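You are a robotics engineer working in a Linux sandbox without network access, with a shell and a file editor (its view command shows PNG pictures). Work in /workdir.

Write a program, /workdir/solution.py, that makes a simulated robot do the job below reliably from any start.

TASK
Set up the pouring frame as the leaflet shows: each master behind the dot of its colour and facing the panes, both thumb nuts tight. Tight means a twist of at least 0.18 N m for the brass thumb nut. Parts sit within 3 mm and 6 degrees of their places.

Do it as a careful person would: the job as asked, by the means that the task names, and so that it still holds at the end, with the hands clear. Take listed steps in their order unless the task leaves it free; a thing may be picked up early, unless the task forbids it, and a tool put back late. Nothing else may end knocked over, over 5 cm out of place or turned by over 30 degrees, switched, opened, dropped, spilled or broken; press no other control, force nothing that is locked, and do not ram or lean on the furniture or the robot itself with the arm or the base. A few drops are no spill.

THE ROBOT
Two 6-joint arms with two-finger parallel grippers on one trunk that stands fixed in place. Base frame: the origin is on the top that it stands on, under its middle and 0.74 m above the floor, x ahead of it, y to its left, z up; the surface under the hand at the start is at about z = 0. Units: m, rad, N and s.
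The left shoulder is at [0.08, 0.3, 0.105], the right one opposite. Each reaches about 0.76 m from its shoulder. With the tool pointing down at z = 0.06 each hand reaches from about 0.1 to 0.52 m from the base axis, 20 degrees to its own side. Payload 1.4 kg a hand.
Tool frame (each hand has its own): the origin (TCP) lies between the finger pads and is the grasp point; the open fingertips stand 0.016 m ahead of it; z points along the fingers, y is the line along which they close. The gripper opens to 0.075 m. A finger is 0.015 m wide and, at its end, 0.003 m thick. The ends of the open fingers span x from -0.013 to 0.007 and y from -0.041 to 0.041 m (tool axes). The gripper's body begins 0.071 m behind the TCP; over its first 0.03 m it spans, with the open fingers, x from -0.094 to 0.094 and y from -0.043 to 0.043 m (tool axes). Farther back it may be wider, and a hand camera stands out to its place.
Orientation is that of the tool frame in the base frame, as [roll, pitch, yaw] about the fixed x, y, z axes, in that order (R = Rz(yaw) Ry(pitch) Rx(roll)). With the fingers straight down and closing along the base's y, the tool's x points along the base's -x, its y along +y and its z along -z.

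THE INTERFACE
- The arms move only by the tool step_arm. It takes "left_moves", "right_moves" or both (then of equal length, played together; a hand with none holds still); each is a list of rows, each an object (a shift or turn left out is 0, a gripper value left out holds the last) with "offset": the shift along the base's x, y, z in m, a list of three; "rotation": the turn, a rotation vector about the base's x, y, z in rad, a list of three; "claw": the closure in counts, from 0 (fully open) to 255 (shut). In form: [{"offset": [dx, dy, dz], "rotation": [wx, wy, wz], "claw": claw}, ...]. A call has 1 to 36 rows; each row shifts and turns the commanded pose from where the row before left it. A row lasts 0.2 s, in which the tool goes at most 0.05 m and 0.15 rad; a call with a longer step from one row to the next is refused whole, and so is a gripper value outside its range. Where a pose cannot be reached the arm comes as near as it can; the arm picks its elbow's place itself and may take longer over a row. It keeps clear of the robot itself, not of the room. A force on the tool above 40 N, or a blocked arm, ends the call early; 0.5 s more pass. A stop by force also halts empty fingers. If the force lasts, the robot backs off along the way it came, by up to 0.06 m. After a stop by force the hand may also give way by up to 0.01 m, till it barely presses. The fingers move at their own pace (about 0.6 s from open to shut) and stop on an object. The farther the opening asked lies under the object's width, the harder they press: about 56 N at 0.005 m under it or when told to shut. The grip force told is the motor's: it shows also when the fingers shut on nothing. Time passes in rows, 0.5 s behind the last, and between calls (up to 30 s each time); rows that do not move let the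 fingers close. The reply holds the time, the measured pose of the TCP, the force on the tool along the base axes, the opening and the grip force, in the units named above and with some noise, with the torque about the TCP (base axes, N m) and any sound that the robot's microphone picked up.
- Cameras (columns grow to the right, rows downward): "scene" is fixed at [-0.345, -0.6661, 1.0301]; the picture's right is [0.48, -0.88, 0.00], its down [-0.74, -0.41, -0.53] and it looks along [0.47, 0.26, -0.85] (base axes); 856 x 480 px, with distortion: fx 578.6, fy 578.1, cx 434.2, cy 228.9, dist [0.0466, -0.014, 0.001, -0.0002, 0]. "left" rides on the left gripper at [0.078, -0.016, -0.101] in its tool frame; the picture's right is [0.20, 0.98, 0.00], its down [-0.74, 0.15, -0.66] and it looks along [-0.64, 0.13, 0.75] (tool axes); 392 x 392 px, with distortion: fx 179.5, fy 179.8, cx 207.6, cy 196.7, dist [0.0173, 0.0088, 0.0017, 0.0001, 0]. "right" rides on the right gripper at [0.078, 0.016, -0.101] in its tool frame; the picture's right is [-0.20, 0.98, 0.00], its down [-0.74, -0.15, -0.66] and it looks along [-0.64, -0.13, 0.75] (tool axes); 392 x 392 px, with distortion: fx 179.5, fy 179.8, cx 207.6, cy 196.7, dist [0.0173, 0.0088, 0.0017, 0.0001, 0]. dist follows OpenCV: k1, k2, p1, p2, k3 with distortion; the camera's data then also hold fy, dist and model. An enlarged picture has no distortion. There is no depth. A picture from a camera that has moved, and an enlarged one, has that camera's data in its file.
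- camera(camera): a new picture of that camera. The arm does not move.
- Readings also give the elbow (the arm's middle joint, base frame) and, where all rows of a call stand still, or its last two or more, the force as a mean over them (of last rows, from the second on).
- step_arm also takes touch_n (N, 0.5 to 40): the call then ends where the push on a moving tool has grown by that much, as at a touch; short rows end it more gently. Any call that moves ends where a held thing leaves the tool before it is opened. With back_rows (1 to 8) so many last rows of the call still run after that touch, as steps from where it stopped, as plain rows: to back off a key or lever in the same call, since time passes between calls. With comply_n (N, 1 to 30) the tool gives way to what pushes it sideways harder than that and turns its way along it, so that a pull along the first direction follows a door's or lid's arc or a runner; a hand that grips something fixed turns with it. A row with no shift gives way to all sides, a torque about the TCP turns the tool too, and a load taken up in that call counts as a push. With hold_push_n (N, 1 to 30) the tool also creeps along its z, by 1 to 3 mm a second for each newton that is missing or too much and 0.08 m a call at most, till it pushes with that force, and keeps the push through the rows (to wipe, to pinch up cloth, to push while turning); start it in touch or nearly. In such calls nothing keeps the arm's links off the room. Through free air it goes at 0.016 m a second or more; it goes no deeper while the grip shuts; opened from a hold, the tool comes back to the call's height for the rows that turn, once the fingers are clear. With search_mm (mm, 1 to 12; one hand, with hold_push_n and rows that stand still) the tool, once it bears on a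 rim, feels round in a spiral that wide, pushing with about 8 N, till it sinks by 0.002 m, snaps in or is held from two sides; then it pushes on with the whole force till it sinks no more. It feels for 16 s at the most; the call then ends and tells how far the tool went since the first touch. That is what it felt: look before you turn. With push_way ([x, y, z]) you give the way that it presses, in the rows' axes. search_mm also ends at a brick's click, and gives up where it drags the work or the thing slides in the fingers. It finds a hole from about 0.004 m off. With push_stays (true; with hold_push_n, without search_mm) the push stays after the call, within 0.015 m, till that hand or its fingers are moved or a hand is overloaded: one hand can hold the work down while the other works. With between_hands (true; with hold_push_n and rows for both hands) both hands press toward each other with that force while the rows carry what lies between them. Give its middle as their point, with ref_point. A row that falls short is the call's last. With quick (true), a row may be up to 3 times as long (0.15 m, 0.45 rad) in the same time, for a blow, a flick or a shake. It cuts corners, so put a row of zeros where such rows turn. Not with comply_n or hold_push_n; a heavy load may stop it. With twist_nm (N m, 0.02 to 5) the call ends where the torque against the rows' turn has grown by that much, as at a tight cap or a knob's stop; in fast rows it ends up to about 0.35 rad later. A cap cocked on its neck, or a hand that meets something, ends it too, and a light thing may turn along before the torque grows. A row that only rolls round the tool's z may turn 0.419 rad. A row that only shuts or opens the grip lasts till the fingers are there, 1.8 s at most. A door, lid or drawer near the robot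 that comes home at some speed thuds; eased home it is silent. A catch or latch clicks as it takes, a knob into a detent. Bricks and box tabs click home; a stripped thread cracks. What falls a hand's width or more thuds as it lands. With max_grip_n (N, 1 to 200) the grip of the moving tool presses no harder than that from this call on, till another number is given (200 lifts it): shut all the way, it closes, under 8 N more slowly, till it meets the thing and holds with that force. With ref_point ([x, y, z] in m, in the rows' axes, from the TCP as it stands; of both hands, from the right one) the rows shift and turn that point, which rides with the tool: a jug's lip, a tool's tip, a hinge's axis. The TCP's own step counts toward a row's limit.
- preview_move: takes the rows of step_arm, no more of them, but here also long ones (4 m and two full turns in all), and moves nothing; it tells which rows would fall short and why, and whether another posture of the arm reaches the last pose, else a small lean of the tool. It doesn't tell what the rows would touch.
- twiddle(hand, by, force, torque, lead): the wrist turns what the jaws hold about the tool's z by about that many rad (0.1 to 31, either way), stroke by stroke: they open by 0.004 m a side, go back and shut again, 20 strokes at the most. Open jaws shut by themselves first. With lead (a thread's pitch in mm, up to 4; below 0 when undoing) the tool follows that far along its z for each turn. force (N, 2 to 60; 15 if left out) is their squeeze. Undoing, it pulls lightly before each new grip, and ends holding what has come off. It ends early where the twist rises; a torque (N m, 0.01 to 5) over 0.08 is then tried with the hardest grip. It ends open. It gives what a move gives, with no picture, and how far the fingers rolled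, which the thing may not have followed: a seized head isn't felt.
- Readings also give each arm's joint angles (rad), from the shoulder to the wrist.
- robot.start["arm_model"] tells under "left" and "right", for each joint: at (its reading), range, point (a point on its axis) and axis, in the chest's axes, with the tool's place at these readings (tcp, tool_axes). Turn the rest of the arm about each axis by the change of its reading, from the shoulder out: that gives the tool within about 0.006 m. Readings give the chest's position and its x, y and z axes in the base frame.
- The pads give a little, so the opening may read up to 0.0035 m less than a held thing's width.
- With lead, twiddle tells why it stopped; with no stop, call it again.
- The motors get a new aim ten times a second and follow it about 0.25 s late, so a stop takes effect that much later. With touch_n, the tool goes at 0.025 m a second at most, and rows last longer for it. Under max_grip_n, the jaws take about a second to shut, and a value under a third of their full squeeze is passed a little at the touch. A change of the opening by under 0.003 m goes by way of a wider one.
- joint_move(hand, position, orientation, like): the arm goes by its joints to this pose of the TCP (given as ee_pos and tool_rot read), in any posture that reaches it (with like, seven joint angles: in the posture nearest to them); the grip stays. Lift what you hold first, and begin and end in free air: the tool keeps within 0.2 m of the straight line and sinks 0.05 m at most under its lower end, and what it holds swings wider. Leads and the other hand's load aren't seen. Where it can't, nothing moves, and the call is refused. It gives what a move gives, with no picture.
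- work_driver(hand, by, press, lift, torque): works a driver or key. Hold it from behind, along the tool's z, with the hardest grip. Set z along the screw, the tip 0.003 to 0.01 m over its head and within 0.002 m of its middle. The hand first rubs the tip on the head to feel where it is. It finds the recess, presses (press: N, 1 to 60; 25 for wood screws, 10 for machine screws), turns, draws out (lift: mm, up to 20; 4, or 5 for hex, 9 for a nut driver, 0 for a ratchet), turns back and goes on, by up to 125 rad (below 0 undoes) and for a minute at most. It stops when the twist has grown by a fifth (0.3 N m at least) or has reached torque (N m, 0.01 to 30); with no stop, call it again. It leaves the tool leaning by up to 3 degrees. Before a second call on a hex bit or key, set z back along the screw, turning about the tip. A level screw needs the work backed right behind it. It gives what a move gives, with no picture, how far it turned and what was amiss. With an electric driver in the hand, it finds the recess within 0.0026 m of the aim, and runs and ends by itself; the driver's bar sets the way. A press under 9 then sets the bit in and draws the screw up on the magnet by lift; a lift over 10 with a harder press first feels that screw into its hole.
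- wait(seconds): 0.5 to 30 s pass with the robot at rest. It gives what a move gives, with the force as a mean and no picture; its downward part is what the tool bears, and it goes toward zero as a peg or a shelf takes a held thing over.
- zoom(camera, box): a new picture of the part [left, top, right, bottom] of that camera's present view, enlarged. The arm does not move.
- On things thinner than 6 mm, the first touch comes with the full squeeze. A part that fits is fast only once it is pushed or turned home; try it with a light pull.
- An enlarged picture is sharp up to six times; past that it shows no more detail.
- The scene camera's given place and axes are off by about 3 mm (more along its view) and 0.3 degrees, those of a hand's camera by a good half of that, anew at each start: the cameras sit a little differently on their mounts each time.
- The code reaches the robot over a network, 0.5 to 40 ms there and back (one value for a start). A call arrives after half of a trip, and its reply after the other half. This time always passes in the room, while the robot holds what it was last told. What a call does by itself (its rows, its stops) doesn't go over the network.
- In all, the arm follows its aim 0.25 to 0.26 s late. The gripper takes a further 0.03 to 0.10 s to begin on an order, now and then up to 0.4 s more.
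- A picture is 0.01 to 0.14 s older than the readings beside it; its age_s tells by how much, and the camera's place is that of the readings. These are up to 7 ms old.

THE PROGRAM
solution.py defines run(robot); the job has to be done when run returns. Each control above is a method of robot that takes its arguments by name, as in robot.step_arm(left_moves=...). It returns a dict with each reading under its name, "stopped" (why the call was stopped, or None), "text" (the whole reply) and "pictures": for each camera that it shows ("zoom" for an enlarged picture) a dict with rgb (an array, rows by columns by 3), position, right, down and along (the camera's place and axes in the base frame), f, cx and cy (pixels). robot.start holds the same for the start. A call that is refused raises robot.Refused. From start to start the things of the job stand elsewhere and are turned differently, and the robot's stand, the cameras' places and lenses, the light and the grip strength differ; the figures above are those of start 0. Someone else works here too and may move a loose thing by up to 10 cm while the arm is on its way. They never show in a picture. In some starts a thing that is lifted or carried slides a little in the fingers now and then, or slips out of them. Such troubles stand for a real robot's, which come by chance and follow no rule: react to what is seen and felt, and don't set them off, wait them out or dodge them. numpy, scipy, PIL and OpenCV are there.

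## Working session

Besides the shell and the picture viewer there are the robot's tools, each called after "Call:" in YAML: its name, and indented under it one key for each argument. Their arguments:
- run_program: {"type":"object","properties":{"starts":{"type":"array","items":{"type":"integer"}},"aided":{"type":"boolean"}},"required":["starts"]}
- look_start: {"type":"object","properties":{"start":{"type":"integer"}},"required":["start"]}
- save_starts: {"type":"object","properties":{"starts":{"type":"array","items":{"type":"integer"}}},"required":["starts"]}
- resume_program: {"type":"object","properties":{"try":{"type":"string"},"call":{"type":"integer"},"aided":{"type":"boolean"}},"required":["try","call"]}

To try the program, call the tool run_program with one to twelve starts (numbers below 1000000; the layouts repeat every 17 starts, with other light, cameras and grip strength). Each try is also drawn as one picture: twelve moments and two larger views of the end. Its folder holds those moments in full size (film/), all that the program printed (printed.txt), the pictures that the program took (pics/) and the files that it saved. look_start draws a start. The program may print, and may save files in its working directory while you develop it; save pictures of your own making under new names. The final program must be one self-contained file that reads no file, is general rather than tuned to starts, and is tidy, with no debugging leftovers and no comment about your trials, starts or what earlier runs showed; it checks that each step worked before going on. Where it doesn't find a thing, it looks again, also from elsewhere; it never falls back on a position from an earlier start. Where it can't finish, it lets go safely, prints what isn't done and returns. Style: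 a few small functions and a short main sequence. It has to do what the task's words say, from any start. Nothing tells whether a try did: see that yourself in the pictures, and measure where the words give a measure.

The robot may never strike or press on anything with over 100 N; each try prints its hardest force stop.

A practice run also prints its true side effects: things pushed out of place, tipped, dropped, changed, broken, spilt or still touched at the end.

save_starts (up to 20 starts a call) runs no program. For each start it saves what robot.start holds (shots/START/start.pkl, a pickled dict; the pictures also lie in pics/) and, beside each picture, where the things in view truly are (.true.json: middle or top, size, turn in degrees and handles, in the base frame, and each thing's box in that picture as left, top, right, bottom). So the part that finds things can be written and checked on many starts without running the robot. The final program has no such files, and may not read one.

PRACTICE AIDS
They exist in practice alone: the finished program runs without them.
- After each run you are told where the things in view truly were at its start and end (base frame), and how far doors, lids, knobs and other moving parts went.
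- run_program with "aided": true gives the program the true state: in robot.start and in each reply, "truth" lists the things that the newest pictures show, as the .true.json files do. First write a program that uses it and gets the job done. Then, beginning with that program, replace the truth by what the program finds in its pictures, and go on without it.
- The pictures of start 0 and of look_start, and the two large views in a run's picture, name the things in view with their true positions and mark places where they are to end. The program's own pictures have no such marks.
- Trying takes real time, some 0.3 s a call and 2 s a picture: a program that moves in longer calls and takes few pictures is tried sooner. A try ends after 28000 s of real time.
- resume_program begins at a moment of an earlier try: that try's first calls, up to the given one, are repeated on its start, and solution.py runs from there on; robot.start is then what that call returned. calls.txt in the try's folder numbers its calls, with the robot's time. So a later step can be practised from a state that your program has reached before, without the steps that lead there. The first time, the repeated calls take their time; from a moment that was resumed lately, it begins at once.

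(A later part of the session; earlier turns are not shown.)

```bash
cd /workdir; cat dev/e_arm.py dev/f_sight.py
```

```text
# ---------------------------------------------------------------- cameras and arms

MOUNTS = {"left": pose(turn([-0.59938, -0.48795, 1.30454]), (0.07772, -0.016, -0.10148)),
          "right": pose(turn([-0.51501, -0.63291, 1.69051]), (0.07733, 0.01608, -0.1011))}
FULLY_OPEN = 0.075


class Camera:
    """The fixed camera."""

    doubt = spread(0.3, 3)

    def __init__(self, robot, name):
        self.robot, self.name, self.wide = robot, name, View(robot.start["pictures"][name])

    @property
    def pose(self):
        return self.wide.T

    @property
    def eye(self):
        return self.pose

    def screens(self):
        return []

    def view(self, points=None, margin=0.0):
        """A new picture, enlarged round the points (base frame); None where they are out of sight."""
        size = np.array(self.wide.rgb.shape[1::-1])
        low, high = np.zeros(2), size
        if points is not None:
            points = act(inv(self.eye), points)
            uv, scale = self.wide.pixels(points), self.wide.f / np.median(norm(points, axis=1))
            low, high = np.maximum(uv.min(0) - margin * scale, 0), np.minimum(uv.max(0) + margin * scale, size)
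            if (high - low).min() < 4:
                return None
            half = np.minimum(np.maximum(high - low, size * max(1 / 6, scale * MM / 4)), size) / 2
            middle = np.clip((low + high) / 2, half, size - half)
            low, high = middle - half, middle + half
        reply = self.robot.zoom(camera=self.name, box=[int(round(v)) for v in (*low, *high)])
        return View(reply["pictures"]["zoom"])


class Arm(Camera):
    """One arm with its hand camera. Its pose is the tool's true pose, as far as that is known."""

    known = sure = True

    def __init__(self, robot, name):
        super().__init__(robot, name)
        self.truth, self.mount, self.load, self.mishaps = Calibration(BASES[name]), MOUNTS[name], None, []
        self.note(robot.start)
        self.aim, self.fell_short = self.read, False

    @property
    def pose(self):
        return self.truth.tool(self.q)

    @property
    def eye(self):
        return self.pose @ self.mount

    @property
    def doubt(self):
        count = len(self.truth.sightings)
        return spread(4, 15) if count == 0 else spread(1.5, 8) if count < 4 else spread(0.4, 3)

    def screens(self):
        return [(FINGER, self.pose @ np.diag([1, s, 1, 1]) @ shift(y=self.width / 2)) for s in (1, -1)]

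    def note(self, reply):
        turned = Rotation.from_euler("xyz", reply[self.name + "_tool_rot"]).as_matrix()
        self.read = pose(turned, reply[self.name + "_ee_pos"] - BASES[self.name])
        self.q, self.width, self.reply = inverse(self.read), reply[self.name + "_gripper_width"], reply

    def send(self, rows, **options):
        """Plays the rows; False where a call ended early."""
        for k in range(0, len(rows), 36):
            try:
                self.note(self.robot.step_arm(**{self.name + "_moves": rows[k:k + 36]}, **options))
            except self.robot.Refused as refusal:
                self.aim = self.read
                raise Trouble("a move was refused (%s)" % refusal)
            self.fell_short = any("out of reach" in key for key in self.reply)
            if self.reply["stopped"] or self.fell_short:
                self.aim = self.read
                break
        if self.load and (self.width < 1.5 * MM or "left the tool" in (self.reply["stopped"] or "")):
            part, self.load = self.load, None
            part.lose()
            raise Trouble("the %s slipped out of the fingers" % part.name)
        return not (self.reply["stopped"] or self.fell_short)

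    def follow(self, path, pace=0.04, trust=1.0, **options):
        """Goes through the joint angles, in straight lines; trust is the share of the last miss to make up for."""
        poses = [nudge(self.aim, trust * offset(self.aim, self.read)), *forward(np.atleast_2d(path))[0]]
        steps = offset(np.array(poses[:-1]), np.array(poses[1:]))
        lengths = np.maximum(norm(steps[:, :3], axis=1) / (2.6 * pace), norm(steps[:, 3:], axis=1) / pace) + 1e-6
        ends = np.r_[0, np.cumsum(lengths)]
        t = np.linspace(0, 1, int(ends[-1] * 1.25) + 2)
        marks = np.interp(t - 0.25 * np.sin(2 * np.pi * t) / (2 * np.pi), ends / ends[-1], np.arange(len(ends)))
        legs = np.minimum(marks.astype(int), len(steps) - 1)
        stops = [nudge(poses[k], (m - k) * steps[k]) for m, k in zip(marks, legs)]
        self.aim = stops[-1]
        return self.send([{"offset": (B - A)[:3, 3].tolist(), "rotation": turn_vector(B[:3, :3] @ A[:3, :3].T).tolist()}
                          for A, B in zip(stops, stops[1:])], **options)

    def glide(self, T, pace=0.02, trust=0.6, **options):
        return self.follow(self.truth.joints(T), pace, trust, **options)

    def settle(self, T, tolerance=1 * MM):
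        """Goes straight to T and corrects until the tool is there; a posture that is not reached is shunned for a while."""
        first = 0.6 if norm(offset(self.aim, self.read)[3:]) < 3 * MM else 1.0
        for trust in (first, 0.7, 0.6, 0.5, 0.5, 0.4, 0.4, 0.4, 0.3, 0.3):
            self.glide(T, trust=trust)
            miss = offset(T, self.pose)
            if norm(miss[3:]) < tolerance and norm(miss[:3]) < tolerance * 8:
                break
        arrived = norm(miss[3:]) < tolerance + 2 * MM
        self.mishaps += [self.truth.joints(T)] * (not arrived)
        return arrived

    def set_jaws(self, width):
        self.send([{"claw": int(round(255 * np.clip(1 - width / FULLY_OPEN, 0, 1)))}])

    def shut_on(self, width):
        """Shuts the fingers; tells whether they hold something of that width."""
        self.set_jaws(0)
        return max(width - 5 * MM, 1.5 * MM) < self.width < width + 3 * MM


# ---------------------------------------------------------------- looking

SURE, LIKELY, SEEN = 0.8, 0.68, 0.55


class Thing:
    """Its seat is its last measured pose on its holder (a thing, an arm, or None for the table), its anchor the
    seat that it should have, met how well it matched when it was found, and near where it was lost from view."""

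    def __init__(self, name, shape):
        self.name, self.shape, self.met = name, shape, 0.0
        self.holder = self.seat = self.anchor = self.near = None

    @property
    def known(self):
        return self.seat is not None and (self.holder is None or self.holder.known)

    @property
    def sure(self):
        return self.holder.sure if self.holder else self.met >= SURE

    @property
    def fallen(self):
        return self.holder is None and bool(tilt_of(self.anchor) > (3 if self.shape is PLATE else 20) * DEG)

    @property
    def ground(self):
        return np.eye(4) if self.holder is None else self.holder.pose

    @property
    def pose(self):
        return self.ground @ self.seat

    def put(self, seat, holder=None):
        self.holder, self.seat, self.anchor = holder, seat, seat

    def seen_at(self, T):
        self.seat = inv(self.ground) @ T

    def mistrust(self):
        self.near, self.met = act(self.pose, self.shape.middle) * (1, 1, 0), 0.0

    def lose(self):
        self.mistrust()
        self.put(None)


class Part(Thing):
    """home: its place on a board, if it has one; haunts: the places into which it may have slid when it is lost;
    rescued: whether it lay on its side when it was last picked."""

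    def __init__(self, name):
        super().__init__(name, KINDS[name].shape)
        self.kind, self.home, self.haunts, self.slack = KINDS[name], None, [], None
        self.rescued = self.tight = False

    @property
    def approaches(self):
        return self.kind.turns if self.fallen else self.kind.approaches

    @property
    def grips(self):
        return self.kind.rescues if self.fallen else self.kind.grips

    def turns_for(self, place):
        askew = self.rescued if isinstance(self.holder, Arm) else self.fallen
        return self.kind.drops if askew and place.holder else self.kind.turns

    def stands_true(self):
        """Whether it was seen upright and right down in its place, and facing the right way."""
        miss = offset(self.anchor, self.seat)
        return norm(miss[:2]) < 4.5 * DEG and (self.kind.round or abs(miss[2]) < 4 * DEG) and miss[5] < 1.7 * MM

    def lodge(self, seat, board):
        self.home = Place(board, seat, 11 * MM)
        self.put(seat, board)


class Place(Thing):
    """A seat for a part; sink is how far the part goes in there."""

    def __init__(self, holder, seat, sink):
        super().__init__("place", None)
        self.put(seat, holder)
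        self.sink = sink


def seen_from(A, B, doubt):
    """A covariance of the pose A as one of the pose B, where both are one body."""
    J = adjoint(inv(B) @ A)
    return J @ doubt @ J.T


def lying_doubt(shape, T, degrees, millimetres):
    """Covariance of a pose on the table, from the doubts in roll, tilt and heading and in the place of its middle."""
    degrees = (0.7, 0.7, degrees) if tilt_of(T) < 20 * DEG else (1, 1.5 * degrees, 2 * degrees)
    return seen_from(pose(turn(UP * yaw_of(T)), act(T, shape.middle)), T, spread(degrees, (millimetres, millimetres, 1.2)))


def loose_doubt(shape, degrees, millimetres):
    """Covariance of a pose that may be off in any way."""
    return seen_from(shift(*shape.middle), np.eye(4), spread(degrees, millimetres))


def match(camera, shape, guesses, doubt, reach=0.0, screens=(), views=None):
    """Fits a shape near the best of the guessed poses in a new picture: (pose, information, share of its edges met)."""
    eye = camera.eye
    views = [v for v in views or [camera.view(act(guesses[0], shape.points), reach + 4 * MM)] if v]
    if not views:
        return guesses[0], np.zeros((6, 6)), 0.0
    for view in views:
        view.screens = [(s, inv(eye) @ T, 1 * MM) for s, T in camera.screens() + list(screens)
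                        if view.overlaps(act(inv(eye) @ T, s.points))]
    starts = [inv(eye) @ guess for guess in guesses]
    trials = [slide_into_place(views[0], shape, starts, reach, doubt)] if reach else zip(starts, starts)
    fits = [fit_edges(views, shape, C, expected, doubt) for expected, C in trials]
    if reach and 0.4 < fits[0][2] < 0.9:
        C = slide_into_place(views[0], shape, [fits[0][0]], 0.7 * reach, doubt)[1]
        fits.append(fit_edges(views, shape, C, trials[0][0], doubt))
    C, info, met = max(fits, key=lambda fit: fit[2])
    return eye @ C, info, met


def find_mount(arm, views):
    """Finds how the camera sits on the hand from the outline of the open fingers."""
    C, doubt = inv(MOUNTS[arm.name]), seen_from(MOUNTS[arm.name], np.eye(4), spread(0.15, 1.7))
    slid = slide_into_place(views[0], OPEN_FINGERS, [C], 5 * MM, doubt)[1]
    C, _, met = fit_edges(views, OPEN_FINGERS, slid, C, doubt)
    if met > 0.5:
        arm.mount = inv(C)


def is_sighted(room, arm, thing, again=False):
    """Measures the frame or a board from this hand. As they lie flat and stay put, that also teaches the arm its errors."""
    astray = spread((0, 0, 0.15), (1, 1, 0)) if thing is room.frame else spread((0, 0, 1.5), (7, 7, 0))
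    guess, doubt = thing.anchor, seen_from(arm.pose, thing.anchor, arm.doubt) + astray
    if again:
        guess, doubt = thing.pose, seen_from(arm.pose, thing.pose, spread(0.25, 1.2))
    sizes = np.sqrt(np.diag(doubt))
    swings = np.array((0,) if sizes[2] < DEG else (0, -0.75, 0.75, -1.5, 1.5)) * sizes[2] / DEG
    T, info, met = match(arm, thing.shape.joined(room.riders(thing)), swung(guess, guess[:3, 3], UP, swings),
                         doubt, 2.5 * sizes[3:].max(), room.screens(thing))
    if met > SEEN:
        C = inv(arm.eye) @ T
        tool = thing.anchor @ inv(C) @ inv(arm.mount)
        arm.truth.learn(arm.q, tool, seen_from(thing.anchor, tool, inv(info + inv(spread(20, 100))) + astray))
        thing.seen_at(arm.eye @ C)
    if met > SURE and thing is not room.frame:
        thing.anchor, thing.met = level(thing.pose), met
    return met > SEEN


def sight(room, arm, thing):
    if not is_sighted(room, arm, thing):
        thing.mistrust()
        raise Trouble("the %s is not where it was seen" % thing.name)


def is_seen(room, arm, part, reach):
    """Measures a part where it should be; False where it is not seen there."""
    if part.holder and not is_sighted(room, arm, part.holder):
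        return False
    guess, doubt = part.ground @ part.anchor, part.kind.play
    if part.holder:
        reach = 4 * MM * (part.name in MASTERS)
    else:
        doubt = lying_doubt(part.shape, guess, 3, reach / MM)
    T, _, met = match(arm, part.shape, [guess, part.pose] if part.rescued else [guess], doubt, reach, room.screens(part))
    if met < (SURE if part.fallen and part.kind.round else SEEN):
        return False
    part.seen_at(T)
    if part.holder is None:
        part.anchor = T if part.fallen else level(T, guess[2, 3])
    return True


def locate(room, arm, part, again):
    """Measures a part that is to be picked. On a board, the board tells its place and the grip tells if it is there."""
    if part.holder:
        if not (again and is_sighted(room, arm, part.holder, again)):
            sight(room, arm, part.holder)
        part.seat = part.anchor
    elif not is_seen(room, arm, part, (5 if again or part.fallen else 20) * MM):
        part.lose()
        raise Trouble("the %s is not where it was seen" % part.name)


def locate_load(room, arm):
    """Measures how the part sits between the fingers; where it fits poorly, searches for how it has slid."""
    part = arm.load
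    guess, pinch, screens = arm.pose @ part.anchor, arm.pose @ PINCH, room.screens(part)
    views = [arm.view(act(guess, part.shape.points), 8 * MM)]
    T, _, met = match(arm, part.shape, [guess], seen_from(pinch, guess, part.slack), 0, screens, views)
    if 0 < met < 0.75 and part.shape is not PANE:
        doubt = seen_from(pinch, guess, spread((0.7, 6, 0.5), (5, 0.4, 5)) + part.slack)
        swings = swung(guess, pinch[:3, 3], pinch[:3, 1], (0, -4, 4, -8, 8, -13, 13))
        slid, _, better = match(arm, part.shape, swings, doubt, 10 * MM, screens, views)
        if better > max(met + 0.12, SURE):
            T, met, part.anchor = slid, better, inv(arm.pose) @ slid
    if met > 0.45:
        part.seen_at(T)


def in_plane(pinch, A, B):
    """The slide between the pads that comes nearest to taking a part from the pose A to the pose B."""
    return nudge(PINCH, offset(pinch, B @ inv(A) @ pinch) * (0, 1, 0, 1, 0, 1)) @ inv(PINCH)


def height_error(room, arm, part):
    """How far a part on the frame is seen above where it should be."""
    guess = part.ground @ part.anchor
    T, _, met = match(arm, part.shape, [guess], spread(1, (0.5, 0.5, 3)), 6 * MM, room.screens(part))
    return (T - guess)[2, 3] if met > 0.5 else np.inf
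```

```bash
cd /workdir; cat dev/g_plan.py dev/c_shapes.py
```

```text
# ---------------------------------------------------------------- keeping clear, choosing grips and routes

def padded(points, pad):
    return np.c_[points, np.broadcast_to(pad, len(points))]


def hand_points():
    """Points on one finger and on the rest of the hand, each with the room it needs."""
    finger = np.vstack([FINGER.blocks[0].skin(4 * MM), FINGER.blocks[1].skin(11 * MM)])
    body = [box((-94, 6), (-43, 43), (-62, -90)), np.r_[box([6], (-25, 25), (-78, -90)), box([94], (-28, 28), (-94, -120))]]
    return (padded(finger, np.clip(-0.06 * finger[:, 2], 0, None)),
            np.vstack([padded(Block(b).skin(16 * MM), 7 * MM) for b in body]
                      + [padded(box([-44], [0], (-110, -140)), 42 * MM)]))


FINGER_POINTS, BODY_POINTS = hand_points()
BODY_CORNERS = BODY_POINTS[ConvexHull(BODY_POINTS[:, :3]).vertices, :3]
TABLE = box((-900, 900), (-1500, 1500), (-900, 0))
POLE = [box((-300, x), (-y, y), zs) for x, y, zs in ((57, 26, (0, 45)), (26, 57, (0, 45)), (44, 44, (0, 60)), (34, 40, (60, 105)),
                                                     (26, 85, (105, 200)), (-20, 200, (200, 600)))]
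ARM_BASE = [box((-55, 55), (-55, 55), (0, 140)), box((-45, 45), (-110, 110), (0, 60))]
LINK, HAND = box((-75, 75), (-75, 75), (-20, 320)), box((-100, 100), (-50, 50), (-220, 16))
PARKED = {"left": np.array([1.9, -0.3, 1.8, 1.2, 0, 0]), "right": np.array([-1.9, -0.3, 1.8, 1.2, 0, 0])}
MARGIN, BRUSHING = 0.3 * MM, -4 * MM
CARRYING = np.array([(-0.1, 1.45, 1.2), (-0.4, 1.6, 1.3), (0.0, 1.2, 1.2), (-0.6, 1.6, 1.35)])
Way = collections.namedtuple("Way", "blocked cost roomy corners path gaps")


def box_gaps(points, pads, boxes):
    """For sets of points (N, P, 3): the least distance from each set to each box (pose, corners), up to 4 cm."""
    gaps = np.full((len(points), len(boxes)), 0.04)
    low, high = (points - pads[:, None]).min(1), (points + pads[:, None]).max(1)
    points = np.moveaxis(points, 2, 0).astype(np.float32)
    for k, (T, corners) in enumerate(boxes):
        extent = act(T, corners)
        near = ((low < extent.max(0) + 0.04) & (high > extent.min(0) - 0.04)).all(1)
        if near.any():
            B = inv(T @ shift(*(corners.min(0) + corners.max(0)) / 2)).astype(np.float32)
            out = np.abs(np.tensordot(B[:3, :3], points[:, near], 1) + B[:3, 3, None, None])
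            out -= np.ptp(corners, axis=0)[:, None, None] / 2
            gaps[near, k] = np.minimum((out.max(0) - pads).min(1), 0.04)
    return gaps


def arm_boxes(arm):
    """An arm's links and hand as boxes: it stays where it is while it holds something, and else it is parked."""
    q = arm.q if arm.load else PARKED[arm.name]
    links = [pose(turn(UP * q[0]) @ turn([0, pitch, 0]), place) for pitch, place in zip((q[1], q[1] + q[2] - CRANK), forward(q)[1])]
    return [(arm.truth.stand @ T, LINK) for T in links] + [(arm.truth.tool(q), HAND)]


class Room:
    """The things found so far, and what else the arms must keep clear of."""

    def __init__(self, robot):
        self.scene, self.arms = Camera(robot, "scene"), [Arm(robot, name) for name in BASES]
        self.frame = Thing("frame", FRAME)
        self.things = [self.frame] + [Thing(name, shape) for name, shape in BOARDS.items()]
        self.things += [Part(name) for name in KINDS for _ in range(COUNTS.get(name, 1))]
        for name, slots, z in (("divider", DIVIDER_SLOTS, 4), ("pane", PANE_SLOTS, 5)):
            for part, x in zip(self.named(name), slots):
                part.lodge(shift(x * MM, 0, z * MM), self.named(name + " board")[0])
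        for name, y in zip(MASTERS, MASTER_HOLES):
            self.named(name)[0].lodge(shift(24.2 * MM, y * MM, 5 * MM), self.named("master board")[0])
        self.back, self.dots, self.green, self.attempt = 0.44, [], 0.0, 0

    @property
    def margin(self):
        """The room that a hand needs; later attempts at a step make do with less."""
        return MARGIN - np.clip(self.attempt - 1, 0, 4) * 0.8 * MM

    def named(self, name):
        return [t for t in self.things if t.name == name]

    def others(self, *left_out):
        return [t for t in self.things if t.known and t not in left_out]

    def is_free(self, place):
        return not any(t.holder is place.holder and norm((t.anchor - place.seat)[:3, 3]) < 6 * MM for t in self.others())

    def slabs_under(self, point, margin):
        """Those of the frame, the boards and the loose plate that lie at that place."""
        return [t for t in self.others() if t.name in SLAB_TINTS and t.holder is None
                and (np.abs(act(inv(t.pose), point))[:2] < t.shape.points.max(0)[:2] + margin).all()]

    def floors(self, point):
        """The heights on which something may lie at that place."""
        return [0.0] + [t.shape.solids[0].points[:, 2].max() for t in self.slabs_under(point, 8 * MM)]

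    def riders(self, thing):
        """The dividers or panes that stand in a board; they count to its outline."""
        return [t for t in self.things if t.holder is thing and thing.name == t.name + " board"]

    def screens(self, thing, T=None):
        """The shapes and poses of the known things that may hide this one, were it at T."""
        return [(t.shape, T @ t.seat if t.holder is thing and T is not None else t.pose)
                for t in self.others(thing, *self.riders(thing)) if t.sure or t.holder is thing]

    def other_arm(self, arm):
        return self.arms[1 - self.arms.index(arm)]

    def nearest_arm(self, point):
        return min(self.arms, key=lambda arm: norm(point - BASES[arm.name]))

    def gaps(self, arm, q, width, load=None, left_out=None):
        """For joint angles (N, 6): the arm's distances to all things, and how far it reaches behind the work."""
        jaws = [(FINGER_POINTS + (0, width / 2, 0, 0)) * (1, s, 1, 1) for s in (1, -1)]
        cloud = np.vstack(jaws + [BODY_POINTS] + ([] if load is None else [padded(act(load.seat, load.shape.skin), 0)]))
        joints = act(arm.truth.stand, forward(q)[1])
        points = np.concatenate([act(arm.truth.tool(q), cloud[:, :3]), np.swapaxes(joints[1:], 0, 1)], 1)
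        pads = np.r_[cloud[:, 3], 0.055, 0.05, 0.045]
        boxes = [(np.eye(4), corners) for corners in [TABLE] + POLE] + arm_boxes(self.other_arm(arm))
        boxes += [(a.truth.stand, corners) for a in self.arms for corners in ARM_BASE]
        boxes += [(t.pose, corners) for t in self.others(arm.load, left_out) for corners in t.shape.boxes]
        upper, hand = (joints[1] - joints[0])[:, None], points[:, :-3:7] - joints[0][:, None]
        along = np.clip((hand * upper).sum(2, keepdims=True) / UPPER_ARM ** 2, 0, 1)
        own = (norm(hand - along * upper, axis=2) - pads[:-3:7]).min(1) - 0.045
        behind = (points[..., 0] + pads - 0.25 * points[..., 2]).max(1) - self.back
        return np.c_[box_gaps(points, pads, boxes), own], behind

    def costs(self, arm, poses, rise, width, part, margin):
        """How awkward it is to stand at each tool pose and to rise from there; infinite where the margin is lacking."""
        T = poses.reshape(-1, 4, 4)
        cost, low = np.full(len(T), np.inf), act(T, BODY_CORNERS)[..., 2].min(1)
        tips = act(T, box((-5.5, 6.2), (-width / 2 / MM, width / 2 / MM), [15.5]))[..., 2].min(1)
        ok = np.flatnonzero((low > 0) & (tips > margin) & (T[:, 2, 2] < 0))
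        q = arm.truth.joints(T[ok])
        spare = np.minimum(leeway(q), leeway(arm.truth.joints(shift(z=rise) @ T[ok]))) - 0.05
        within = np.flatnonzero(spare > max(20 * min(margin, 0), -0.04))
        for k in (within[first:first + 300] for first in range(0, len(within), 300)):
            gaps, behind = self.gaps(arm, q[k], width, left_out=part)
            cost[ok[k]] = (np.where(gaps > margin, 8 * np.exp(-gaps / (2.5 * MM)), np.inf).sum(1)
                           + 8 * np.exp(-gaps[:, 1:8 + len(POLE)].min(1) / (6 * MM))
                           + 3 * np.exp(-spare[k] / 0.07) + np.logaddexp(0, behind / (8 * MM))
                           + np.logaddexp(0, (0.05 - low[ok[k]]) / (10 * MM)))
        for mishap in arm.mishaps:
            cost[ok] += 12 * np.exp(-norm((q - mishap) * (3, 3, 3, 2, 2, 0.7), axis=1) ** 2)
        return cost.reshape(poses.shape[:-2])

    def clear_above(self, arm, T, least, width):
        """Joint angles straight above T, at least that high, where the hand and its load are well clear."""
        heights = least + np.arange(12) * 0.01
        q = arm.truth.joints(shift(z=heights) @ T)
        gaps = self.gaps(arm, q, width, arm.load)[0].min(1)
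        merit = np.minimum(gaps, 0.025) - 0.05 * heights
        return q[np.where(np.minimum.accumulate(leeway(q)) > 0.05, merit, -1 - heights).argmax()]

    def way(self, arm, corners):
        """A way through these joint angles; it is blocked where it goes into something deeper than its ends do."""
        path = np.vstack([corners[0]] + [np.linspace(a, b, int(norm((b - a) * (2, 2, 2, 1, 1, 1)) / 0.07) + 2)[1:]
                                         for a, b in zip(corners, corners[1:])])
        gaps, behind = self.gaps(arm, path, arm.width, arm.load)
        gaps, ends = gaps.min(1), gaps[[0, -1]].min()
        risk = 10 * np.exp(-gaps / (5 * MM)) + 0.3 * np.logaddexp(0, behind / (8 * MM)) + 0.02
        return Way(gaps.min() < min(0, ends - 1 * MM), risk.sum(), gaps.min() > min(0.02, ends - 2 * MM), corners, path, gaps)

    def route(self, arm, goal):
        """A clear way to the goal, lifted towards a carrying posture as needed, and the pace for each of its points."""
        ends, rng = np.array([arm.q, goal]), np.random.default_rng(0)
        best = self.way(arm, ends[[0, 0, 1, 1]])
        for share, posture in itertools.product((0.3, 0.6, 1), CARRYING) if best.gaps.min() < 0.03 else ():
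            lifted = ends + share * (np.c_[ends[:, 0], [posture] * 2, (0, 0), ends[:, 5]] - ends)
            best = min(best, self.way(arm, [arm.q, *lifted, goal]), key=lambda way: (way.blocked, way.cost))
        for _ in itertools.takewhile(lambda _: best.blocked or not best.roomy, range(60)):
            varied = np.clip(best.corners[1:3] + rng.normal(0, 0.2, (2, 6)) * (rng.random((2, 6)) < 0.4), LOWEST + 0.1, HIGHEST - 0.1)
            best = min(best, self.way(arm, [arm.q, *varied, goal]), key=lambda way: (way.blocked, way.cost))
        if best.blocked:
            raise Trouble("no clear way for the %s arm" % arm.name)
        return best.path[1:], np.clip(best.gaps[1:], 0.008, 0.04)


CELLS, WALLS, GROOVES, STUDS = (75, 25, -25, -75), (50, 0, -50), (14.4, -14.4), (109, -109)
DOTS, DECK, PILLAR_TOP, PLATE_TOP, THREAD_TOP, STUD_TOP = -31, 16, 86, 96, 101.5, 112
MASTER_HOLES, DIVIDER_SLOTS, PANE_SLOTS = (66, 22, -22, -66), (-55, 0, 55), (-20.8, 20.8)


def frame_shape():
    loops = [ring(7, DECK, DOTS, y) for y in CELLS] + [ring(5.35, DECK, 0, y) for y in CELLS]
    loops += [rect(13.4, 4.4, DECK, 0, y) for y in WALLS]
    half = [(21.7, 118.9), (21.7, 97.2), (18.2, 97.2), (18.2, 105.4), (10.6, 105.4), (10.6, 97.2)]
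    lines, covers = [], []
    for s in (1, -1):
        loops += [outline([(x, s * y) for x, y in half + [(-x, y) for x, y in half[::-1]]], 85.8),
                  ring(2, STUD_TOP, 0, s * 109, 12)]
        lines += [box([x], [s * y], (18, 85)) for x in (-21.8, 21.8) for y in (97.1, 119)]
        covers += [box((-21.7, 21.7), (s * 97.2, s * 118.9), (DECK, 85.8)), lathe([(3, 86), (3, 111.5)], 0, s * 109, 8)]
    return Shape([box((-41.7, 41.7), (-127.8, 127.8), (0, 15.7))], loops, lines, covers)


def master_shapes():
    stem = lathe([(1.5, 0), (2, 0.6), (2, 18)], n=8)
    band = [np.vstack([slab(disc(11.1, 28.7), 4.4), slab(disc(11.55, 28.7), 2.4)]), stem]
    rim, bore = disc(11.8, 28.7), disc(8.9, 28.7)
    thick, inner = (np.interp(p[:, 1], (17.4, 28.7, 40), (2.3, 2.1, 5)) for p in (rim, bore))
    signet = [np.vstack([slab(rim, thick), box((-4.2, 4.2), (-5.2, 5.2), [41.2])]), stem]
    stone = [slab(disc(11.1, 28.7), 2), lathe([(2.8, 39.3), (5.15, 45.5), (3.8, 47)], n=8), stem]
    a = np.linspace(-1.4, 2.3, 12)
    lobes = [np.r_[np.c_[6.4 + 6.5 * np.sin(a), 32.3 + 6.5 * np.cos(a)], [(1.1, 18)]] * (s, 1) for s in (1, -1)]
    return {"gold": Shape(band, [face(disc(9.8, 28.7), x) for x in (-4.4, 4.4)]),
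            "silver": Shape(signet, [face(bore, inner), face(bore, -inner)]),
            "copper": Shape(stone, [face(disc(9.75, 28.7), x) for x in (-2, 2)]),
            "teal": Shape([stem], lines=[face(lobe, x) for lobe in lobes for x in (-2.95, 2.95)],
                          covers=[slab(np.r_[lobe, [(0, 18)]], 2.95) for lobe in lobes])}


FRAME, MASTERS = frame_shape(), master_shapes()
FORMER = Shape([lathe([(3.3, 0), (4, 0.7), (4, 7)]), lathe([(7.95, 6.9), (7.95, 15.9), (4.85, 22)])], [ring(3.53, 22)])
NUT = Shape([lathe([(8, 0), (8, 6)]), lathe([(12.9, 5.9), (12.9, 14.9), (12.15, 16)])], [ring(3.3, 16), ring(12.15, 16)])
DIVIDER = Shape([box((-2.75, 2.75), (-11.8, 11.8), (0.2, 79.8))])
PANE = Shape([box((-1.8, 1.8), (-102.8, 102.8), (0.2, 69.8))], clear=True)
PLATE = Shape([box((-21.7, 21.7), (-118.7, 118.7), (0.2, 9.75))],
              [rect(10, 17, 10, 0, y) for y in CELLS] + [ring(3.45, 10, 0, y) for y in STUDS], clear=True,
              covers=[box(xs, ys, (0.2, 9.75)) for xs, ys in [((s * 10, s * 21.7), (-92, 92)) for s in (1, -1)]
                      + [((-21.7, 21.7), ys) for ys in ((-118.7, -92), (-58, -42), (-8, 8), (42, 58), (92, 118.7))]])
MASTER_BOARD = Shape([box((-45.9, 45.9), (-90, 90), (0, 13.9))],
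                     [ring(r, 14, x, y) for y in MASTER_HOLES for x, r in ((-24.2, 4.6), (24.2, 3.2))])
DIVIDER_BOARD = Shape([box((-84.9, 84.9), (-27.85, 27.85), (0, 14.9))])
PANE_BOARD = Shape([box((-36.85, 36.85), (-110.9, 110.9), (0, 14.9))])
BOARDS = {"master board": MASTER_BOARD, "divider board": DIVIDER_BOARD, "pane board": PANE_BOARD}

FINGER = Shape(covers=[np.vstack([box((x, 6.2), (0, t), [z]) for x, t, z in rows]) for rows in (
    [(-5.5, 2.6, 15.5), (-29.3, 7.4, -12.1), (-38.4, 11.8, -22.6)],
    [(-38.4, 11.8, -22.6), (-64, 20, -41), (-93, 25, -51), (-93, 28, -62)])])
FINGER_EDGE = np.array([(6.15, 52.71, -30.84), (6.19, 44.89, -12.12), (6.24, 40.06, 14.46), (6.24, 37.5, 14.46),
                        (-6.44, 37.5, 14.18), (-38.41, 38.88, -22.59)]) * MM
OPEN_FINGERS = Shape(lines=[FINGER_EDGE, FINGER_EDGE * [1, -1, 1]])


# ---------------------------------------------------------------- how each kind of part is handled

PINCH = shift(z=11 * MM)
FLATWISE, STEEP = (0, 0, 90), (60, 75, 90, 105, 120)


def grips(width, floor, closing="y", lean=30, places=(0,), cost=0.0):
    """Ways to hold a part across its width, the fingertips down to floor: (tool pose on the part, width, cost)."""
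    ways = []
    for a, along in itertools.product(np.arange(-lean, lean + 1, 7.5) * DEG, places):
        spot = shift(along * MM, 0, (floor + 4.5 * np.cos(a) + 6 * abs(np.sin(a))) * MM)
        tool = flat(0, 0, np.pi / 2 if closing == "x" else 0) @ spot @ pose(turn([0, np.pi + a, 0])) @ inv(PINCH)
        ways.append((tool, width * MM, cost + a ** 2 + (along / 50) ** 2))
    return ways


def all_round(width, waist, closing=(0, 0, 0), angles=np.arange(0, 181, 7.5), cost=0.0):
    """Ways to hold a fallen part across its waist, at these angles to its axis; where it lies low, with the pads' end
    or corner. The fingers close along its y, turned by the closing angles."""
    centre = pose(turn(np.array(closing) * DEG), UP * waist * MM)
    spots = [(0, 0), (0, 1.5), (0, 3)] + [(s * x, z) for s in (1, -1) for x, z in ((2, 1.5), (3.5, 2.5), (4.5, 3.3))]
    return [(centre @ pose(turn([0, np.pi + a * DEG, 0]) @ turn(UP * flip)) @ inv(PINCH @ shift(x * MM, 0, z * MM)),
             width * MM, cost + abs(x) + 2 * z) for a in angles for flip in (0, np.pi) for x, z in spots]


def master(name, ways, width, waist, thickness, rest):
    """A master that has fallen is held across its ring, either way, or is moved by its stem."""
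    rescues = all_round(width, waist) + all_round(thickness, waist, FLATWISE) + all_round(4, 7, angles=STEEP)
    rescues += [way for a in (50, -50) for way in all_round(23, waist, (a, 0, 0), STEEP)] * (name != "teal")
    return Kind(MASTERS[name], 9, 2, ways, (rest,), rescues)


class Kind:
    """sink: how far it goes into its place; turns: in how many ways it can be turned there; rests: the tilts at which
    it can lie on the table; rescues: its grips when it has fallen over."""

    def __init__(self, shape, sink, turns, ways, rests=(), rescues=()):
        self.shape, self.sink, self.grips, self.rests, self.rescues = shape, sink * MM, ways, rests, rescues or ways
        self.turns = np.array([flat(0, 0, 2 * np.pi * k / turns) for k in range(turns)])
        self.round, small = turns > 2, shape.points.max() < 0.05
        # A round part can be taken a little askew, as it comes straight between the pads; a former drops into its hole so.
        sways = swung(np.eye(4), act(ways[0][0], PINCH[:3, 3]), (1, 0, 0), (0, -15, 15) if self.round else (0,))
        leans = swung(np.eye(4), UP * 1.5 * MM, (0, 1, 0), (0, -7.5, 7.5, -15, 15) if shape is FORMER else (0,))
        self.approaches, self.drops = (np.vstack([self.turns @ T for T in tilts]) for tilts in (sways, leans))
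        self.play = (spread((1.5, 1.5, 5), 0.7) if self.round else spread((3, 3, 5), 0.5) if small
                     else spread((0.7, 1.5, 0.4), (0.5, 1, 0.5)))
        self.slack = spread((0.7, 0.15, 0.5), (0.2, 0.4, 0.2)) if shape is PANE else spread((0.7, 2, 0.5), (1.5, 0.4, 1.5))


KINDS = {
    "former": Kind(FORMER, 7, 24, grips(16, 8.5, lean=45), (0, 90, 117, 180),
                   all_round(16, 12) + all_round(16, 15, cost=4) + all_round(22, 11, (90, 0, 0), STEEP)),
    "gold": master("gold", grips(9, 27, "x", 45) + grips(23, 23, cost=1), 23, 28.7, 9, 90),
    "silver": master("silver", grips(11, 28, "x", 45) + grips(23, 23, cost=1), 23, 28.7, 8, 87),
    "copper": master("copper", grips(10, 35, "x", 45, cost=1) + grips(22, 23), 22, 28.7, 6, 86),
    "teal": master("teal", grips(6, 25, "x", 45) + grips(26, 27, cost=1), 26, 32.3, 6, 90),
    "divider": Kind(DIVIDER, 10, 2, grips(6, 62, "x", 45) + grips(24, 64, lean=45, cost=8), (0, 90),
                    all_round(24, 70) + all_round(6, 70, FLATWISE) + all_round(24, 40, angles=STEEP) + all_round(24, 10, angles=STEEP)),
    "pane": Kind(PANE, 70, 2, grips(4, 57, "x", 45, (-75, -68, -32, -25, -18, 18, 25, 32, 68, 75))),
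    "plate": Kind(PLATE, 26, 2, grips(44, 1.8, "x", places=(-25, 0, 25)), (0,),
                  [way for floor in (1.8, 3.5, 5) for way in grips(44, floor, "x", 45, (-40, -20, 0, 20, 40), 3 * floor)]),
    "nut": Kind(NUT, 10.5, 24, grips(26, 4), (0, 50, 90, 104, 180), all_round(26, 11)),
}
COUNTS = {"former": 4, "divider": 3, "pane": 2, "nut": 2}
```

```bash
cd /workdir; cat dev/b_vision.py; cat dev/ex0.py; cat dev/lib.py; cat dev/y_aid.py | head -120
```

```text
# ---------------------------------------------------------------- pictures

class View:
    """An undistorted picture. Poses named C are in its camera's axes."""

    def __init__(self, picture):
        self.rgb, self.f = picture["rgb"], picture["f"]
        self.centre = np.array([picture["cx"], picture["cy"]])
        u, _, v = np.linalg.svd(np.column_stack([picture["right"], picture["down"], picture["along"]]))
        self.T = pose(u @ v, picture["position"])
        self.tone = cv2.GaussianBlur(np.sqrt(self.rgb.astype(np.float32) / 255 + 0.02), (0, 0), 0.8)
        self.screens = []

    def pixels(self, points):
        return self.centre + self.f * points[..., :2] / np.maximum(points[..., 2:], 1e-3)

    def rays(self, uv):
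        return np.concatenate([(uv - self.centre) / self.f, np.ones_like(uv[..., :1])], -1)

    def inside(self, uv):
        return ((uv > 3) & (uv < np.array(self.rgb.shape[1::-1]) - 4)).all(-1)

    def overlaps(self, points):
        uv = self.pixels(points)
        return (uv.max(0) > 0).all() and (uv.min(0) < self.rgb.shape[1::-1]).all()

    def read(self, image, uv):
        uv = uv.astype(np.float32)
        return cv2.remap(image, uv[..., 0], uv[..., 1], cv2.INTER_LINEAR, borderMode=cv2.BORDER_REPLICATE)

    def samples(self, shape, C, step=5):
        """Points along the visible edges of a shape: (points, their pixels, the edges' normals there)."""
        eye = inv(C)[:3, 3]
        E = np.vstack([shape.lines] + [s.seen_edges(eye) for s in shape.solids])
        a, b = act(C, E[:, :3]), act(C, E[:, 3:])
        length = np.minimum(norm(self.pixels(a) - self.pixels(b), axis=1), 2000)
        ends = np.r_[0, np.cumsum(length)]
        t = np.arange(step / 2, ends[-1], step)
        k = np.searchsorted(ends, t, "right") - 1
        along = E[k, 3:] - E[k, :3]
        points = E[k, :3] + ((t - ends[k]) / length[k])[:, None] * along
        keep = self.inside(self.pixels(act(C, points))) & (act(C, points)[:, 2] > 0.02)
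        points, along = points[keep], along[keep]
        for other, D, grow in [(shape, C, -0.4 * MM)] + self.screens:
            for block in other.hiders:
                keep = ~block.hides(act(inv(D) @ C, points), inv(D)[:3, 3], grow)
                points, along = points[keep], along[keep]
        uv = self.pixels(act(C, points))
        d = self.pixels(act(C, points + 1e-3 * along)) - uv
        return points, uv, d[:, ::-1] * [1, -1] / (norm(d, axis=1)[:, None] + 1e-12)

    def nearest_edges(self, uv, normals, reach):
        """How far along each normal the likeliest edge lies, and how strong it is."""
        t = np.arange(-reach - 1, reach + 1.01, 0.5)
        line = uv[:, None] + t[None, :, None] * normals[:, None]
        beside = (normals[:, ::-1] * [1, -1])[:, None]
        profile = sum(self.read(self.tone, line + k * beside) for k in (-1, 0, 1)) / 3
        slope, t = norm(profile[:, 2:] - profile[:, :-2], axis=2), t[2:-2]
        before, here, after = slope[:, :-2], slope[:, 1:-1], slope[:, 2:]
        merit = np.where((here >= after) & (here > before), np.sqrt(here) * np.exp(-0.5 * (t / (0.6 * reach)) ** 2), 0)
        k = np.arange(len(uv)), merit.argmax(1)
        bend = np.minimum(before[k] - 2 * here[k] + after[k], -1e-9)
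        found = merit[k] > 0
        return np.where(found, t[k[1]] + 0.25 * (before[k] - after[k]) / bend, 0), here[k] * found


def pixel_rates(view, C, points, directions):
    """How fast each point's pixel moves in its direction as C is nudged."""
    Q = act(C, points)
    g = np.c_[directions, -(directions * Q[:, :2]).sum(1) / Q[:, 2]] * (view.f / Q[:, 2:]) @ C[:3, :3]
    return np.c_[np.cross(points, g), g]


def slide_into_place(view, shape, starts, reach, doubt):
    """Slides each start pose over the picture by up to reach (m); gives the best start and its likeliest slid pose."""
    reach = reach * view.f / norm(act(starts[0], shape.middle))
    k = max(1.0, reach / 25)
    small = cv2.resize(view.tone, None, fx=1 / k, fy=1 / k, interpolation=cv2.INTER_AREA)
    gx, gy, r = cv2.Sobel(small, -1, 1, 0) / 8, cv2.Sobel(small, -1, 0, 1) / 8, int(reach / k) + 1
    maps = []
    for a in np.arange(8) * np.pi / 8:
        across = norm(gx * np.cos(a) + gy * np.sin(a), axis=2)
        lengthwise = norm(gy * np.cos(a) - gx * np.sin(a), axis=2)
        maps.append(np.pad(cv2.GaussianBlur(np.tanh((across - lengthwise) / 0.02).astype(np.float32), (0, 0), 1), r + 2))
    start, best, most = starts[0], starts[0], -1.0
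    for C in starts:
        points, uv, normals = view.samples(shape, C, 3 * k)
        if len(points) < 8:
            continue
        score = np.zeros((2 * r + 1, 2 * r + 1), np.float32)
        sectors = np.round(np.arctan2(normals[:, 1], normals[:, 0]) * 8 / np.pi).astype(int) % 8
        for (x, y), sector in zip(((uv + 0.5) / k).astype(int) + 2, sectors):
            score += maps[sector][y:y + 2 * r + 1, x:x + 2 * r + 1]
        if score.max() / np.sqrt(len(uv)) > most:
            most = score.max() / np.sqrt(len(uv))
            y, x = np.unravel_index(score.argmax(), score.shape)
            start, best, middle = C, C, points.mean(0)
            goal = view.pixels(act(C, middle)) + k * np.array([x - r, y - r])
            for _ in range(3):
                J = pixel_rates(view, best, np.array([middle, middle]), np.eye(2))
                best = nudge(best, doubt @ J.T @ np.linalg.solve(J @ doubt @ J.T, goal - view.pixels(act(best, middle))))
    return start, best


def fit_edges(views, shape, C, expected, doubt, reaches=(8, 6, 4, 3, 2.5, 2)):
    """Refines C on the edges, given an expected pose and its covariance: (C, information, share of edges met).

    In that share, the edges across a long thing count as much as those along it."""
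    prior = inv(doubt)
    for reach in reaches:
        matches = []
        for view in views:
            points, uv, normals = view.samples(shape, C)
            if len(points):
                along, strength = view.nearest_edges(uv, normals, reach)
                matches.append((view, points, uv + along[:, None] * normals, normals, np.clip(strength / 0.03, 0, 1)))
        if sum(len(m[1]) for m in matches) < 12:
            return C, np.zeros((6, 6)), 0.0
        for _ in range(3):
            info, pull, met = np.zeros((6, 6)), -prior @ offset(expected, C), []
            for view, points, found, normals, trust in matches:
                miss = ((found - view.pixels(act(C, points))) * normals).sum(1)
                J = pixel_rates(view, C, points, normals)
                weight = 0.5 * trust * (trust > 0.25) / (1 + (miss / (0.25 * reach)) ** 2)
                info += J.T @ (J * weight[:, None])
                pull += J.T @ (weight * miss)
                met.append((trust > 0.25) & (np.abs(miss) < 1.0))
            C = nudge(C, np.linalg.solve(info + prior, pull))
    normals = np.vstack([m[3] for m in matches])
    shares = (normals @ np.linalg.eigh(normals.T @ normals)[1]) ** 2 + 0.02
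    return C, info, (np.concatenate(met) @ shares / shares.sum(0)).mean()
# collects the four views of each examine, with the truth
exec(open('/workdir/dev/lib.py').read())
import re
cases=[]
for d in sorted(glob.glob('runs/024_*')):
    L=open(d+'/log.txt').read().split('\n'); want={}; tr={}
    for i,l in enumerate(L):
        m=re.match(r'\s+TRUTH (.*) (\[.*\]) (\d+) (\S+)',l)
        if m: tr[m[1]]=(eval(m[2]),int(m[3]))
        if re.match(r'\s+examine t',l): ns=[]
        m=re.match(r'\s+#(\d+) ',l)
        if m and 'ns' in dir(): ns.append(int(m[1]))
        m=re.match(r'\s+examine (\w+) met (\d)',l)
        if m:
            t=[v for k,v in tr.items() if m[1] in k]
            c=dict(run=d[5:],name=m[1],ok=int(m[2]),ns=ns[:4],truth=t[0] if t else ([0,0,0],0),recs=[]); cases.append(c)
            for n in ns[:4]: want[n]=c
    for r in stream(d+'/matches.pkl'):
        if r['n'] in want: want[r['n']]['recs'].append(r)
cases=[c for c in cases if len(c['recs'])==4]; pickle.dump(cases,open('/tmp/ex.pkl','wb'))
for k,c in enumerate(cases):
    sh=KINDS[c['name']].shape; g=c['recs'][0]['guess'][0]
    print(k,c['run'][9:],c['name'],c['ok'],'true',(np.array(c['truth'][0])*1e3).round(),c['truth'][1],'| in',(act(g,sh.middle)*1e3).round(),'%.0f'%(tilt_of(g)/DEG),'|',' '.join('%.2f/z%.0f/t%.0f'%(r['met'],act(r['T'],sh.middle)[2]*1e3,tilt_of(r['T'])/DEG) for r in c['recs']))
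import sys,os,pickle; sys.path.insert(0,'/workdir/dev')
from build import src,ALL
from mont import mont
os.chdir('/tmp'); exec(src(ALL+['z_util'])); os.chdir('/workdir')
def mkview(rgb,f,c,T): return View(dict(rgb=rgb,f=f,cx=c[0],cy=c[1],right=T[:3,0],down=T[:3,1],along=T[:3,2],position=T[:3,3]))
def stream(path):
    with open(path,'rb') as f:
        n=0
        while True:
            try: r=pickle.load(f)
            except EOFError: return
            n+=1
            name,png,ff,c,eye,guess,doubt,reach,turns,screens,T,met=r[:12]; n=r[12] if len(r)>12 else n
            yield dict(n=n,name=name,png=png,f=ff,c=c,eye=eye,guess=guess,doubt=doubt,reach=reach,turns=turns,screens=screens,T=T,met=met)
def sview(r):
    v=mkview(cv2.imdecode(r['png'],1),r['f'],r['c'],r['eye']); v.screens=[((globals().get(a) or MASTERS[a]),b,MM) for a,b in r['screens']]; return v
def room_from(run,tag='survey',robot=None):
    st=pickle.load(open(f'/workdir/runs/{run}/state_{tag}.pkl','rb'))
    start=pickle.load(open('/workdir/shots/%d/start.pkl'%(int(run.split('start')[1])%17),'rb'))
    robot=robot(start) if robot else type('R',(),dict(start=start))
    room=Room(robot); room.back,room.dots=st['back'],st['dots']
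    for t,(n,met,h,seat,anchor) in zip(room.things,st['things']):
        t.met,t.seat,t.anchor=met,seat,anchor; t.holder=None if h is None else [x for x in room.things+room.arms if x.name==h][0]
    for t in room.things:
        if t.holder and 'board' in t.holder.name: t.home=Place(t.holder,t.anchor,.011)
    for a,(si,x,m,aim) in zip(room.arms,st['arms']): a.truth.sightings,a.mount=si,m; a.truth.adopt(x)
    return room
import glob,json
def wides(run):
    for p in sorted(glob.glob(f'runs/{run}/pics/*_zoom.json')):
        j=json.load(open(p))
        if j['f']<215 or j['f']<640 and j['position'][2]>.9:
            j['rgb']=cv2.imread(p[:-4]+'png')[:,:,::-1].copy(); yield p,View(j)
class Cam:
    def __init__(s,r): s.eye=r['eye']
    def screens(s): return []
def rematch(r,shape,guesses,doubt,reach):
    v=sview(r); scr=[(a,r['eye']@b) for a,b,_ in v.screens]
    return match(Cam(r),shape,guesses,doubt,reach,scr,[v])
def crop(r,sh,T,size=.024,px=300):
    v=sview(r); C=inv(r['eye'])@T; c=v.pixels(act(C,sh.middle)); h=v.f*size/norm(act(C,sh.middle)); k=int(np.ceil(px/2/h))
    return [cv2.resize(cv2.getRectSubPix(im,(int(2*h*k),)*2,tuple(c*k)),(px,px)) for im in (cv2.resize(v.rgb[:,:,::-1].copy(),None,fx=k,fy=k,interpolation=cv2.INTER_CUBIC),overlay(v,sh,C,k))]

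import json
NAMES={'sprue former':'former','band master':'gold','signet master':'silver','stone master':'copper','heart master':'teal','aluminium divider':'divider','clear pane':'pane','top plate':'plate','thumb nut':'nut'}
NAME = lambda shape: [k for k, v in list(globals().items()) + list(MASTERS.items()) if isinstance(v, Shape) and v.lines is shape.lines][0]
DUMP = open('matches.pkl', 'wb')
_match, NPIC, LAST, ROOM = match, [0], {}, []
def match(camera, shape, guesses, doubt, reach=0.0, screens=(), views=None):
    views = views or [camera.view(act(guesses[0], shape.points), reach + 4 * MM)]
    T, info, met = _match(camera, shape, guesses, doubt, reach, screens, views)
    name = NAME(shape)
    NPIC[0] += 1
    log('   #%d' % NPIC[0], camera.name, name, 'met %.2f' % met, dm(offset(guesses[0], T)).round(1) if len(guesses) < 9 else 'tilt %.0f' % (tilt_of(T) / DEG), 'at', (act(T, shape.middle) * 1e3).round())
    if met < .45 and len(guesses) > 9: return T, info, met
    if views[0]: pickle.dump((name, cv2.imencode('.png', views[0].rgb)[1], views[0].f, views[0].centre, camera.eye, np.array(guesses), doubt, reach, [b.points for b in shape.solids], [(NAME(a), b) for a, b, _ in views[0].screens], T, met, NPIC[0]), DUMP); DUMP.flush()
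    if views[0]: cv2.imwrite('m%03d.jpg' % NPIC[0], overlay(views[0], shape, inv(camera.eye) @ T))
    return T, info, met
def traced(f, show=lambda *a: '', before=None):
    def g(*a, **k):
        if before: log(before(*a))
        try: r = f(*a, **k)
        except Trouble as e:
            if not hasattr(e, 'logged'): e.logged = 1; log('!! TROUBLE', e, 'in', f.__name__, 't', LAST.get('time_s'))
            raise
        s = show(r, *a)
        if s: log(' ', f.__name__, s)
        return r
    return g
_glide, MISSES = Arm.glide, []
def glide(self, T, *a, **k):
    r = _glide(self, T, *a, **k); MISSES.append('%+.1f' % ((self.pose - T)[2, 3] * 1e3)); return r
Arm.glide, _settle = glide, Arm.settle
def settle(self, *a): MISSES.clear(); return _settle(self, *a)
Arm.settle = traced(settle, lambda r, a, T, *_: '%s t=%.0f miss %s dz %s' % (r, a.reply['time_s'], dm(np.r_[offset(T, a.pose)[:3], (a.pose - T)[:3, 3]]).round(1), ' '.join(MISSES)))
Arm.set_jaws = traced(Arm.set_jaws, lambda r, a, w: '%.1f -> %.1f f=%.0f' % (w * 1e3, a.width * 1e3, a.reply[a.name + '_gripper_force']))
_follow = Arm.follow
def follow(self, path, pace=0.04, trust=1.0, **o):
    r = _follow(self, path, pace, trust, **o)
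    if trust == 0 and self.load: log('    push', 'lag', (self.read - self.aim)[:3, 3] * 1e3, 'on frame', dm(offset(ROOM[0].frame.pose, self.load.pose))[3:])
    if 'twist_nm' in o: log('    twist', o, r, self.reply[self.name + '_torque'])
    return r
Arm.follow = follow
def truth_line(room, part):
    tr = LAST.get('truth') or []
    for t in tr:
        if 'pouring frame' == t['name']: LAST['frame'] = truth_pose(t)
    tr = [t for t in tr if any(k in t['name'] and n == part.name for k, n in NAMES.items())]
    if not tr or 'frame' not in LAST: return ''
    top = act(part.pose, part.shape.points)[:, 2]
    mine = act(inv(room.frame.pose) @ part.pose, (part.shape.points.min(0) + part.shape.points.max(0)) / 2)
    t = min(tr, key=lambda t: norm(act(inv(LAST['frame']), t['centre']) - mine))
    return '%s true-believed %s tilt %d span %.0f/%.1f at %s' % (part.name, (act(inv(LAST['frame']), t['centre']) - mine) * 1e3, t['tilt'], np.ptp(t['foot_top_z']) * 1e3, np.ptp(top) * 1e3, (mine * 1e3).round())
locate_load = traced(locate_load, lambda r, room, arm: truth_line(room, arm.load))
watch_load = traced(watch_load, lambda r, room, arm, thing: 't %s' % LAST.get('time_s'), lambda *a: '  watch t %s' % LAST.get('time_s'))
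confirm = traced(confirm, lambda r, room, arm, part: (truth_line(room, part) or part.name + ' ok') + ' mytilt %.1f' % (tilt_of(part.seat) / DEG))
pick = traced(pick, before=lambda room, arm, part, grip: '== %s %s %s lean %.0f w %.0f at %s t %s' % (part.name, part.pose[:3, 3], arm.name, np.degrees(np.arccos(-grip[0][2, 2])), grip[1] * 1e3, (act(grip[0], PINCH[:3, 3]) * 1e3).round(), LAST.get('time_s')))
put_in = traced(put_in, before=lambda room, arm, place: '  put_in %s %s' % (place.holder and place.holder.name, place.seat[:3, 3] * 1e3))
stroke = traced(stroke, lambda r, arm, nut, tools, *a: '%s n=%d lean %.0f ended %s t %s' % (arm.name, len(tools), np.degrees(np.arccos(-tools[0][2, 2])), r and round(np.degrees(r)), LAST.get('time_s')))
height_error = traced(height_error, lambda r, room, arm, part: '%.1f %s' % (r * 1e3, truth_line(room, part)))
examine = traced(examine, lambda r, room, part: '%s met %.0f ' % (part.name, part.met) + (truth_line(room, part) + ' mytilt %.0f' % (tilt_of(part.pose) / DEG) if part.known else ''), lambda *a: '  examine t %s' % LAST.get('time_s'))
check_frame = traced(check_frame, lambda r, room: str([t.name for t in room.things if not t.known]), lambda *a: '  check_frame')
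detour = traced(detour, lambda r, *a: 'cost %.0f tilt %.0f at %s' % (r[0].min(), tilt_of(r[1].pose) / DEG, (r[1].pose[:3, 3] * 1e3).round()))
fit_next, tighten, empty_hands, move = traced(fit_next), traced(tighten, before=lambda *a: '== tighten'), traced(empty_hands), traced(move)
def save(room, tag):
    st = dict(things=[(t.name, t.met, None if t.holder is None else (t.holder.name), t.seat, t.anchor) for t in room.things], back=room.back, dots=room.dots,
              arms=[(a.truth.sightings, a.truth.x, a.mount, a.aim) for a in room.arms])
    pickle.dump(st, open(f'state_{tag}.pkl', 'wb'))
def found(room):
    for t in room.things:
        if not t.holder and (t.near is not None or not LAST.get('surveyed')): log('  found', t.name, '%.2f' % t.met, None if t.seat is None else ((act(t.pose, t.shape.middle) * 1e3).round(), round(tilt_of(t.pose) / DEG)))
    LAST['surveyed'] = 1
    return 't %s' % LAST.get('time_s')
survey = traced(survey, lambda r, room: (save(room, 'survey'), log('DOTS', room.dots), found(room))[2])
look_again = traced(look_again, lambda r, room: found(room))
class Watch:
    def __init__(s, r): s.r, s.start, s.Refused = r, r.start, r.Refused
    def __getattr__(s, n):
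        def f(**k):
            r = getattr(s.r, n)(**k)
            LAST.update({k: r[k] for k in ('time_s', 'truth') if r.get(k)})
            for t in r.get('truth') or []:
                if t['tilt'] > 12 and not any(a.load for a in ROOM[0].arms) and LAST.get(t['name']) != t['centre']:
                    LAST[t['name']] = t['centre']; log('  TRUTH', t['name'], t['centre'], t['tilt'], t['yaw'])
            if r.get('stopped'): log('  STOP', r['stopped'])
            odd = {k: v for k, v in r.items() if n == 'step_arm' and not k.startswith(('left_', 'right_', 'chest')) and 'joints allow' not in k and k not in ('text', 'pictures', 'truth', 'time_s', 'stopped')}
            if odd: log('  NOTE', str(odd)[:200])
            return r
        return f
_run, _Room = run, Room.__init__
def _init(self, robot): _Room(self, robot); ROOM.append(self)
Room.__init__ = _init
def run(robot):
    _run(Watch(robot)); save(ROOM[0], 'end'); log('END', LAST.get('time_s'))
```

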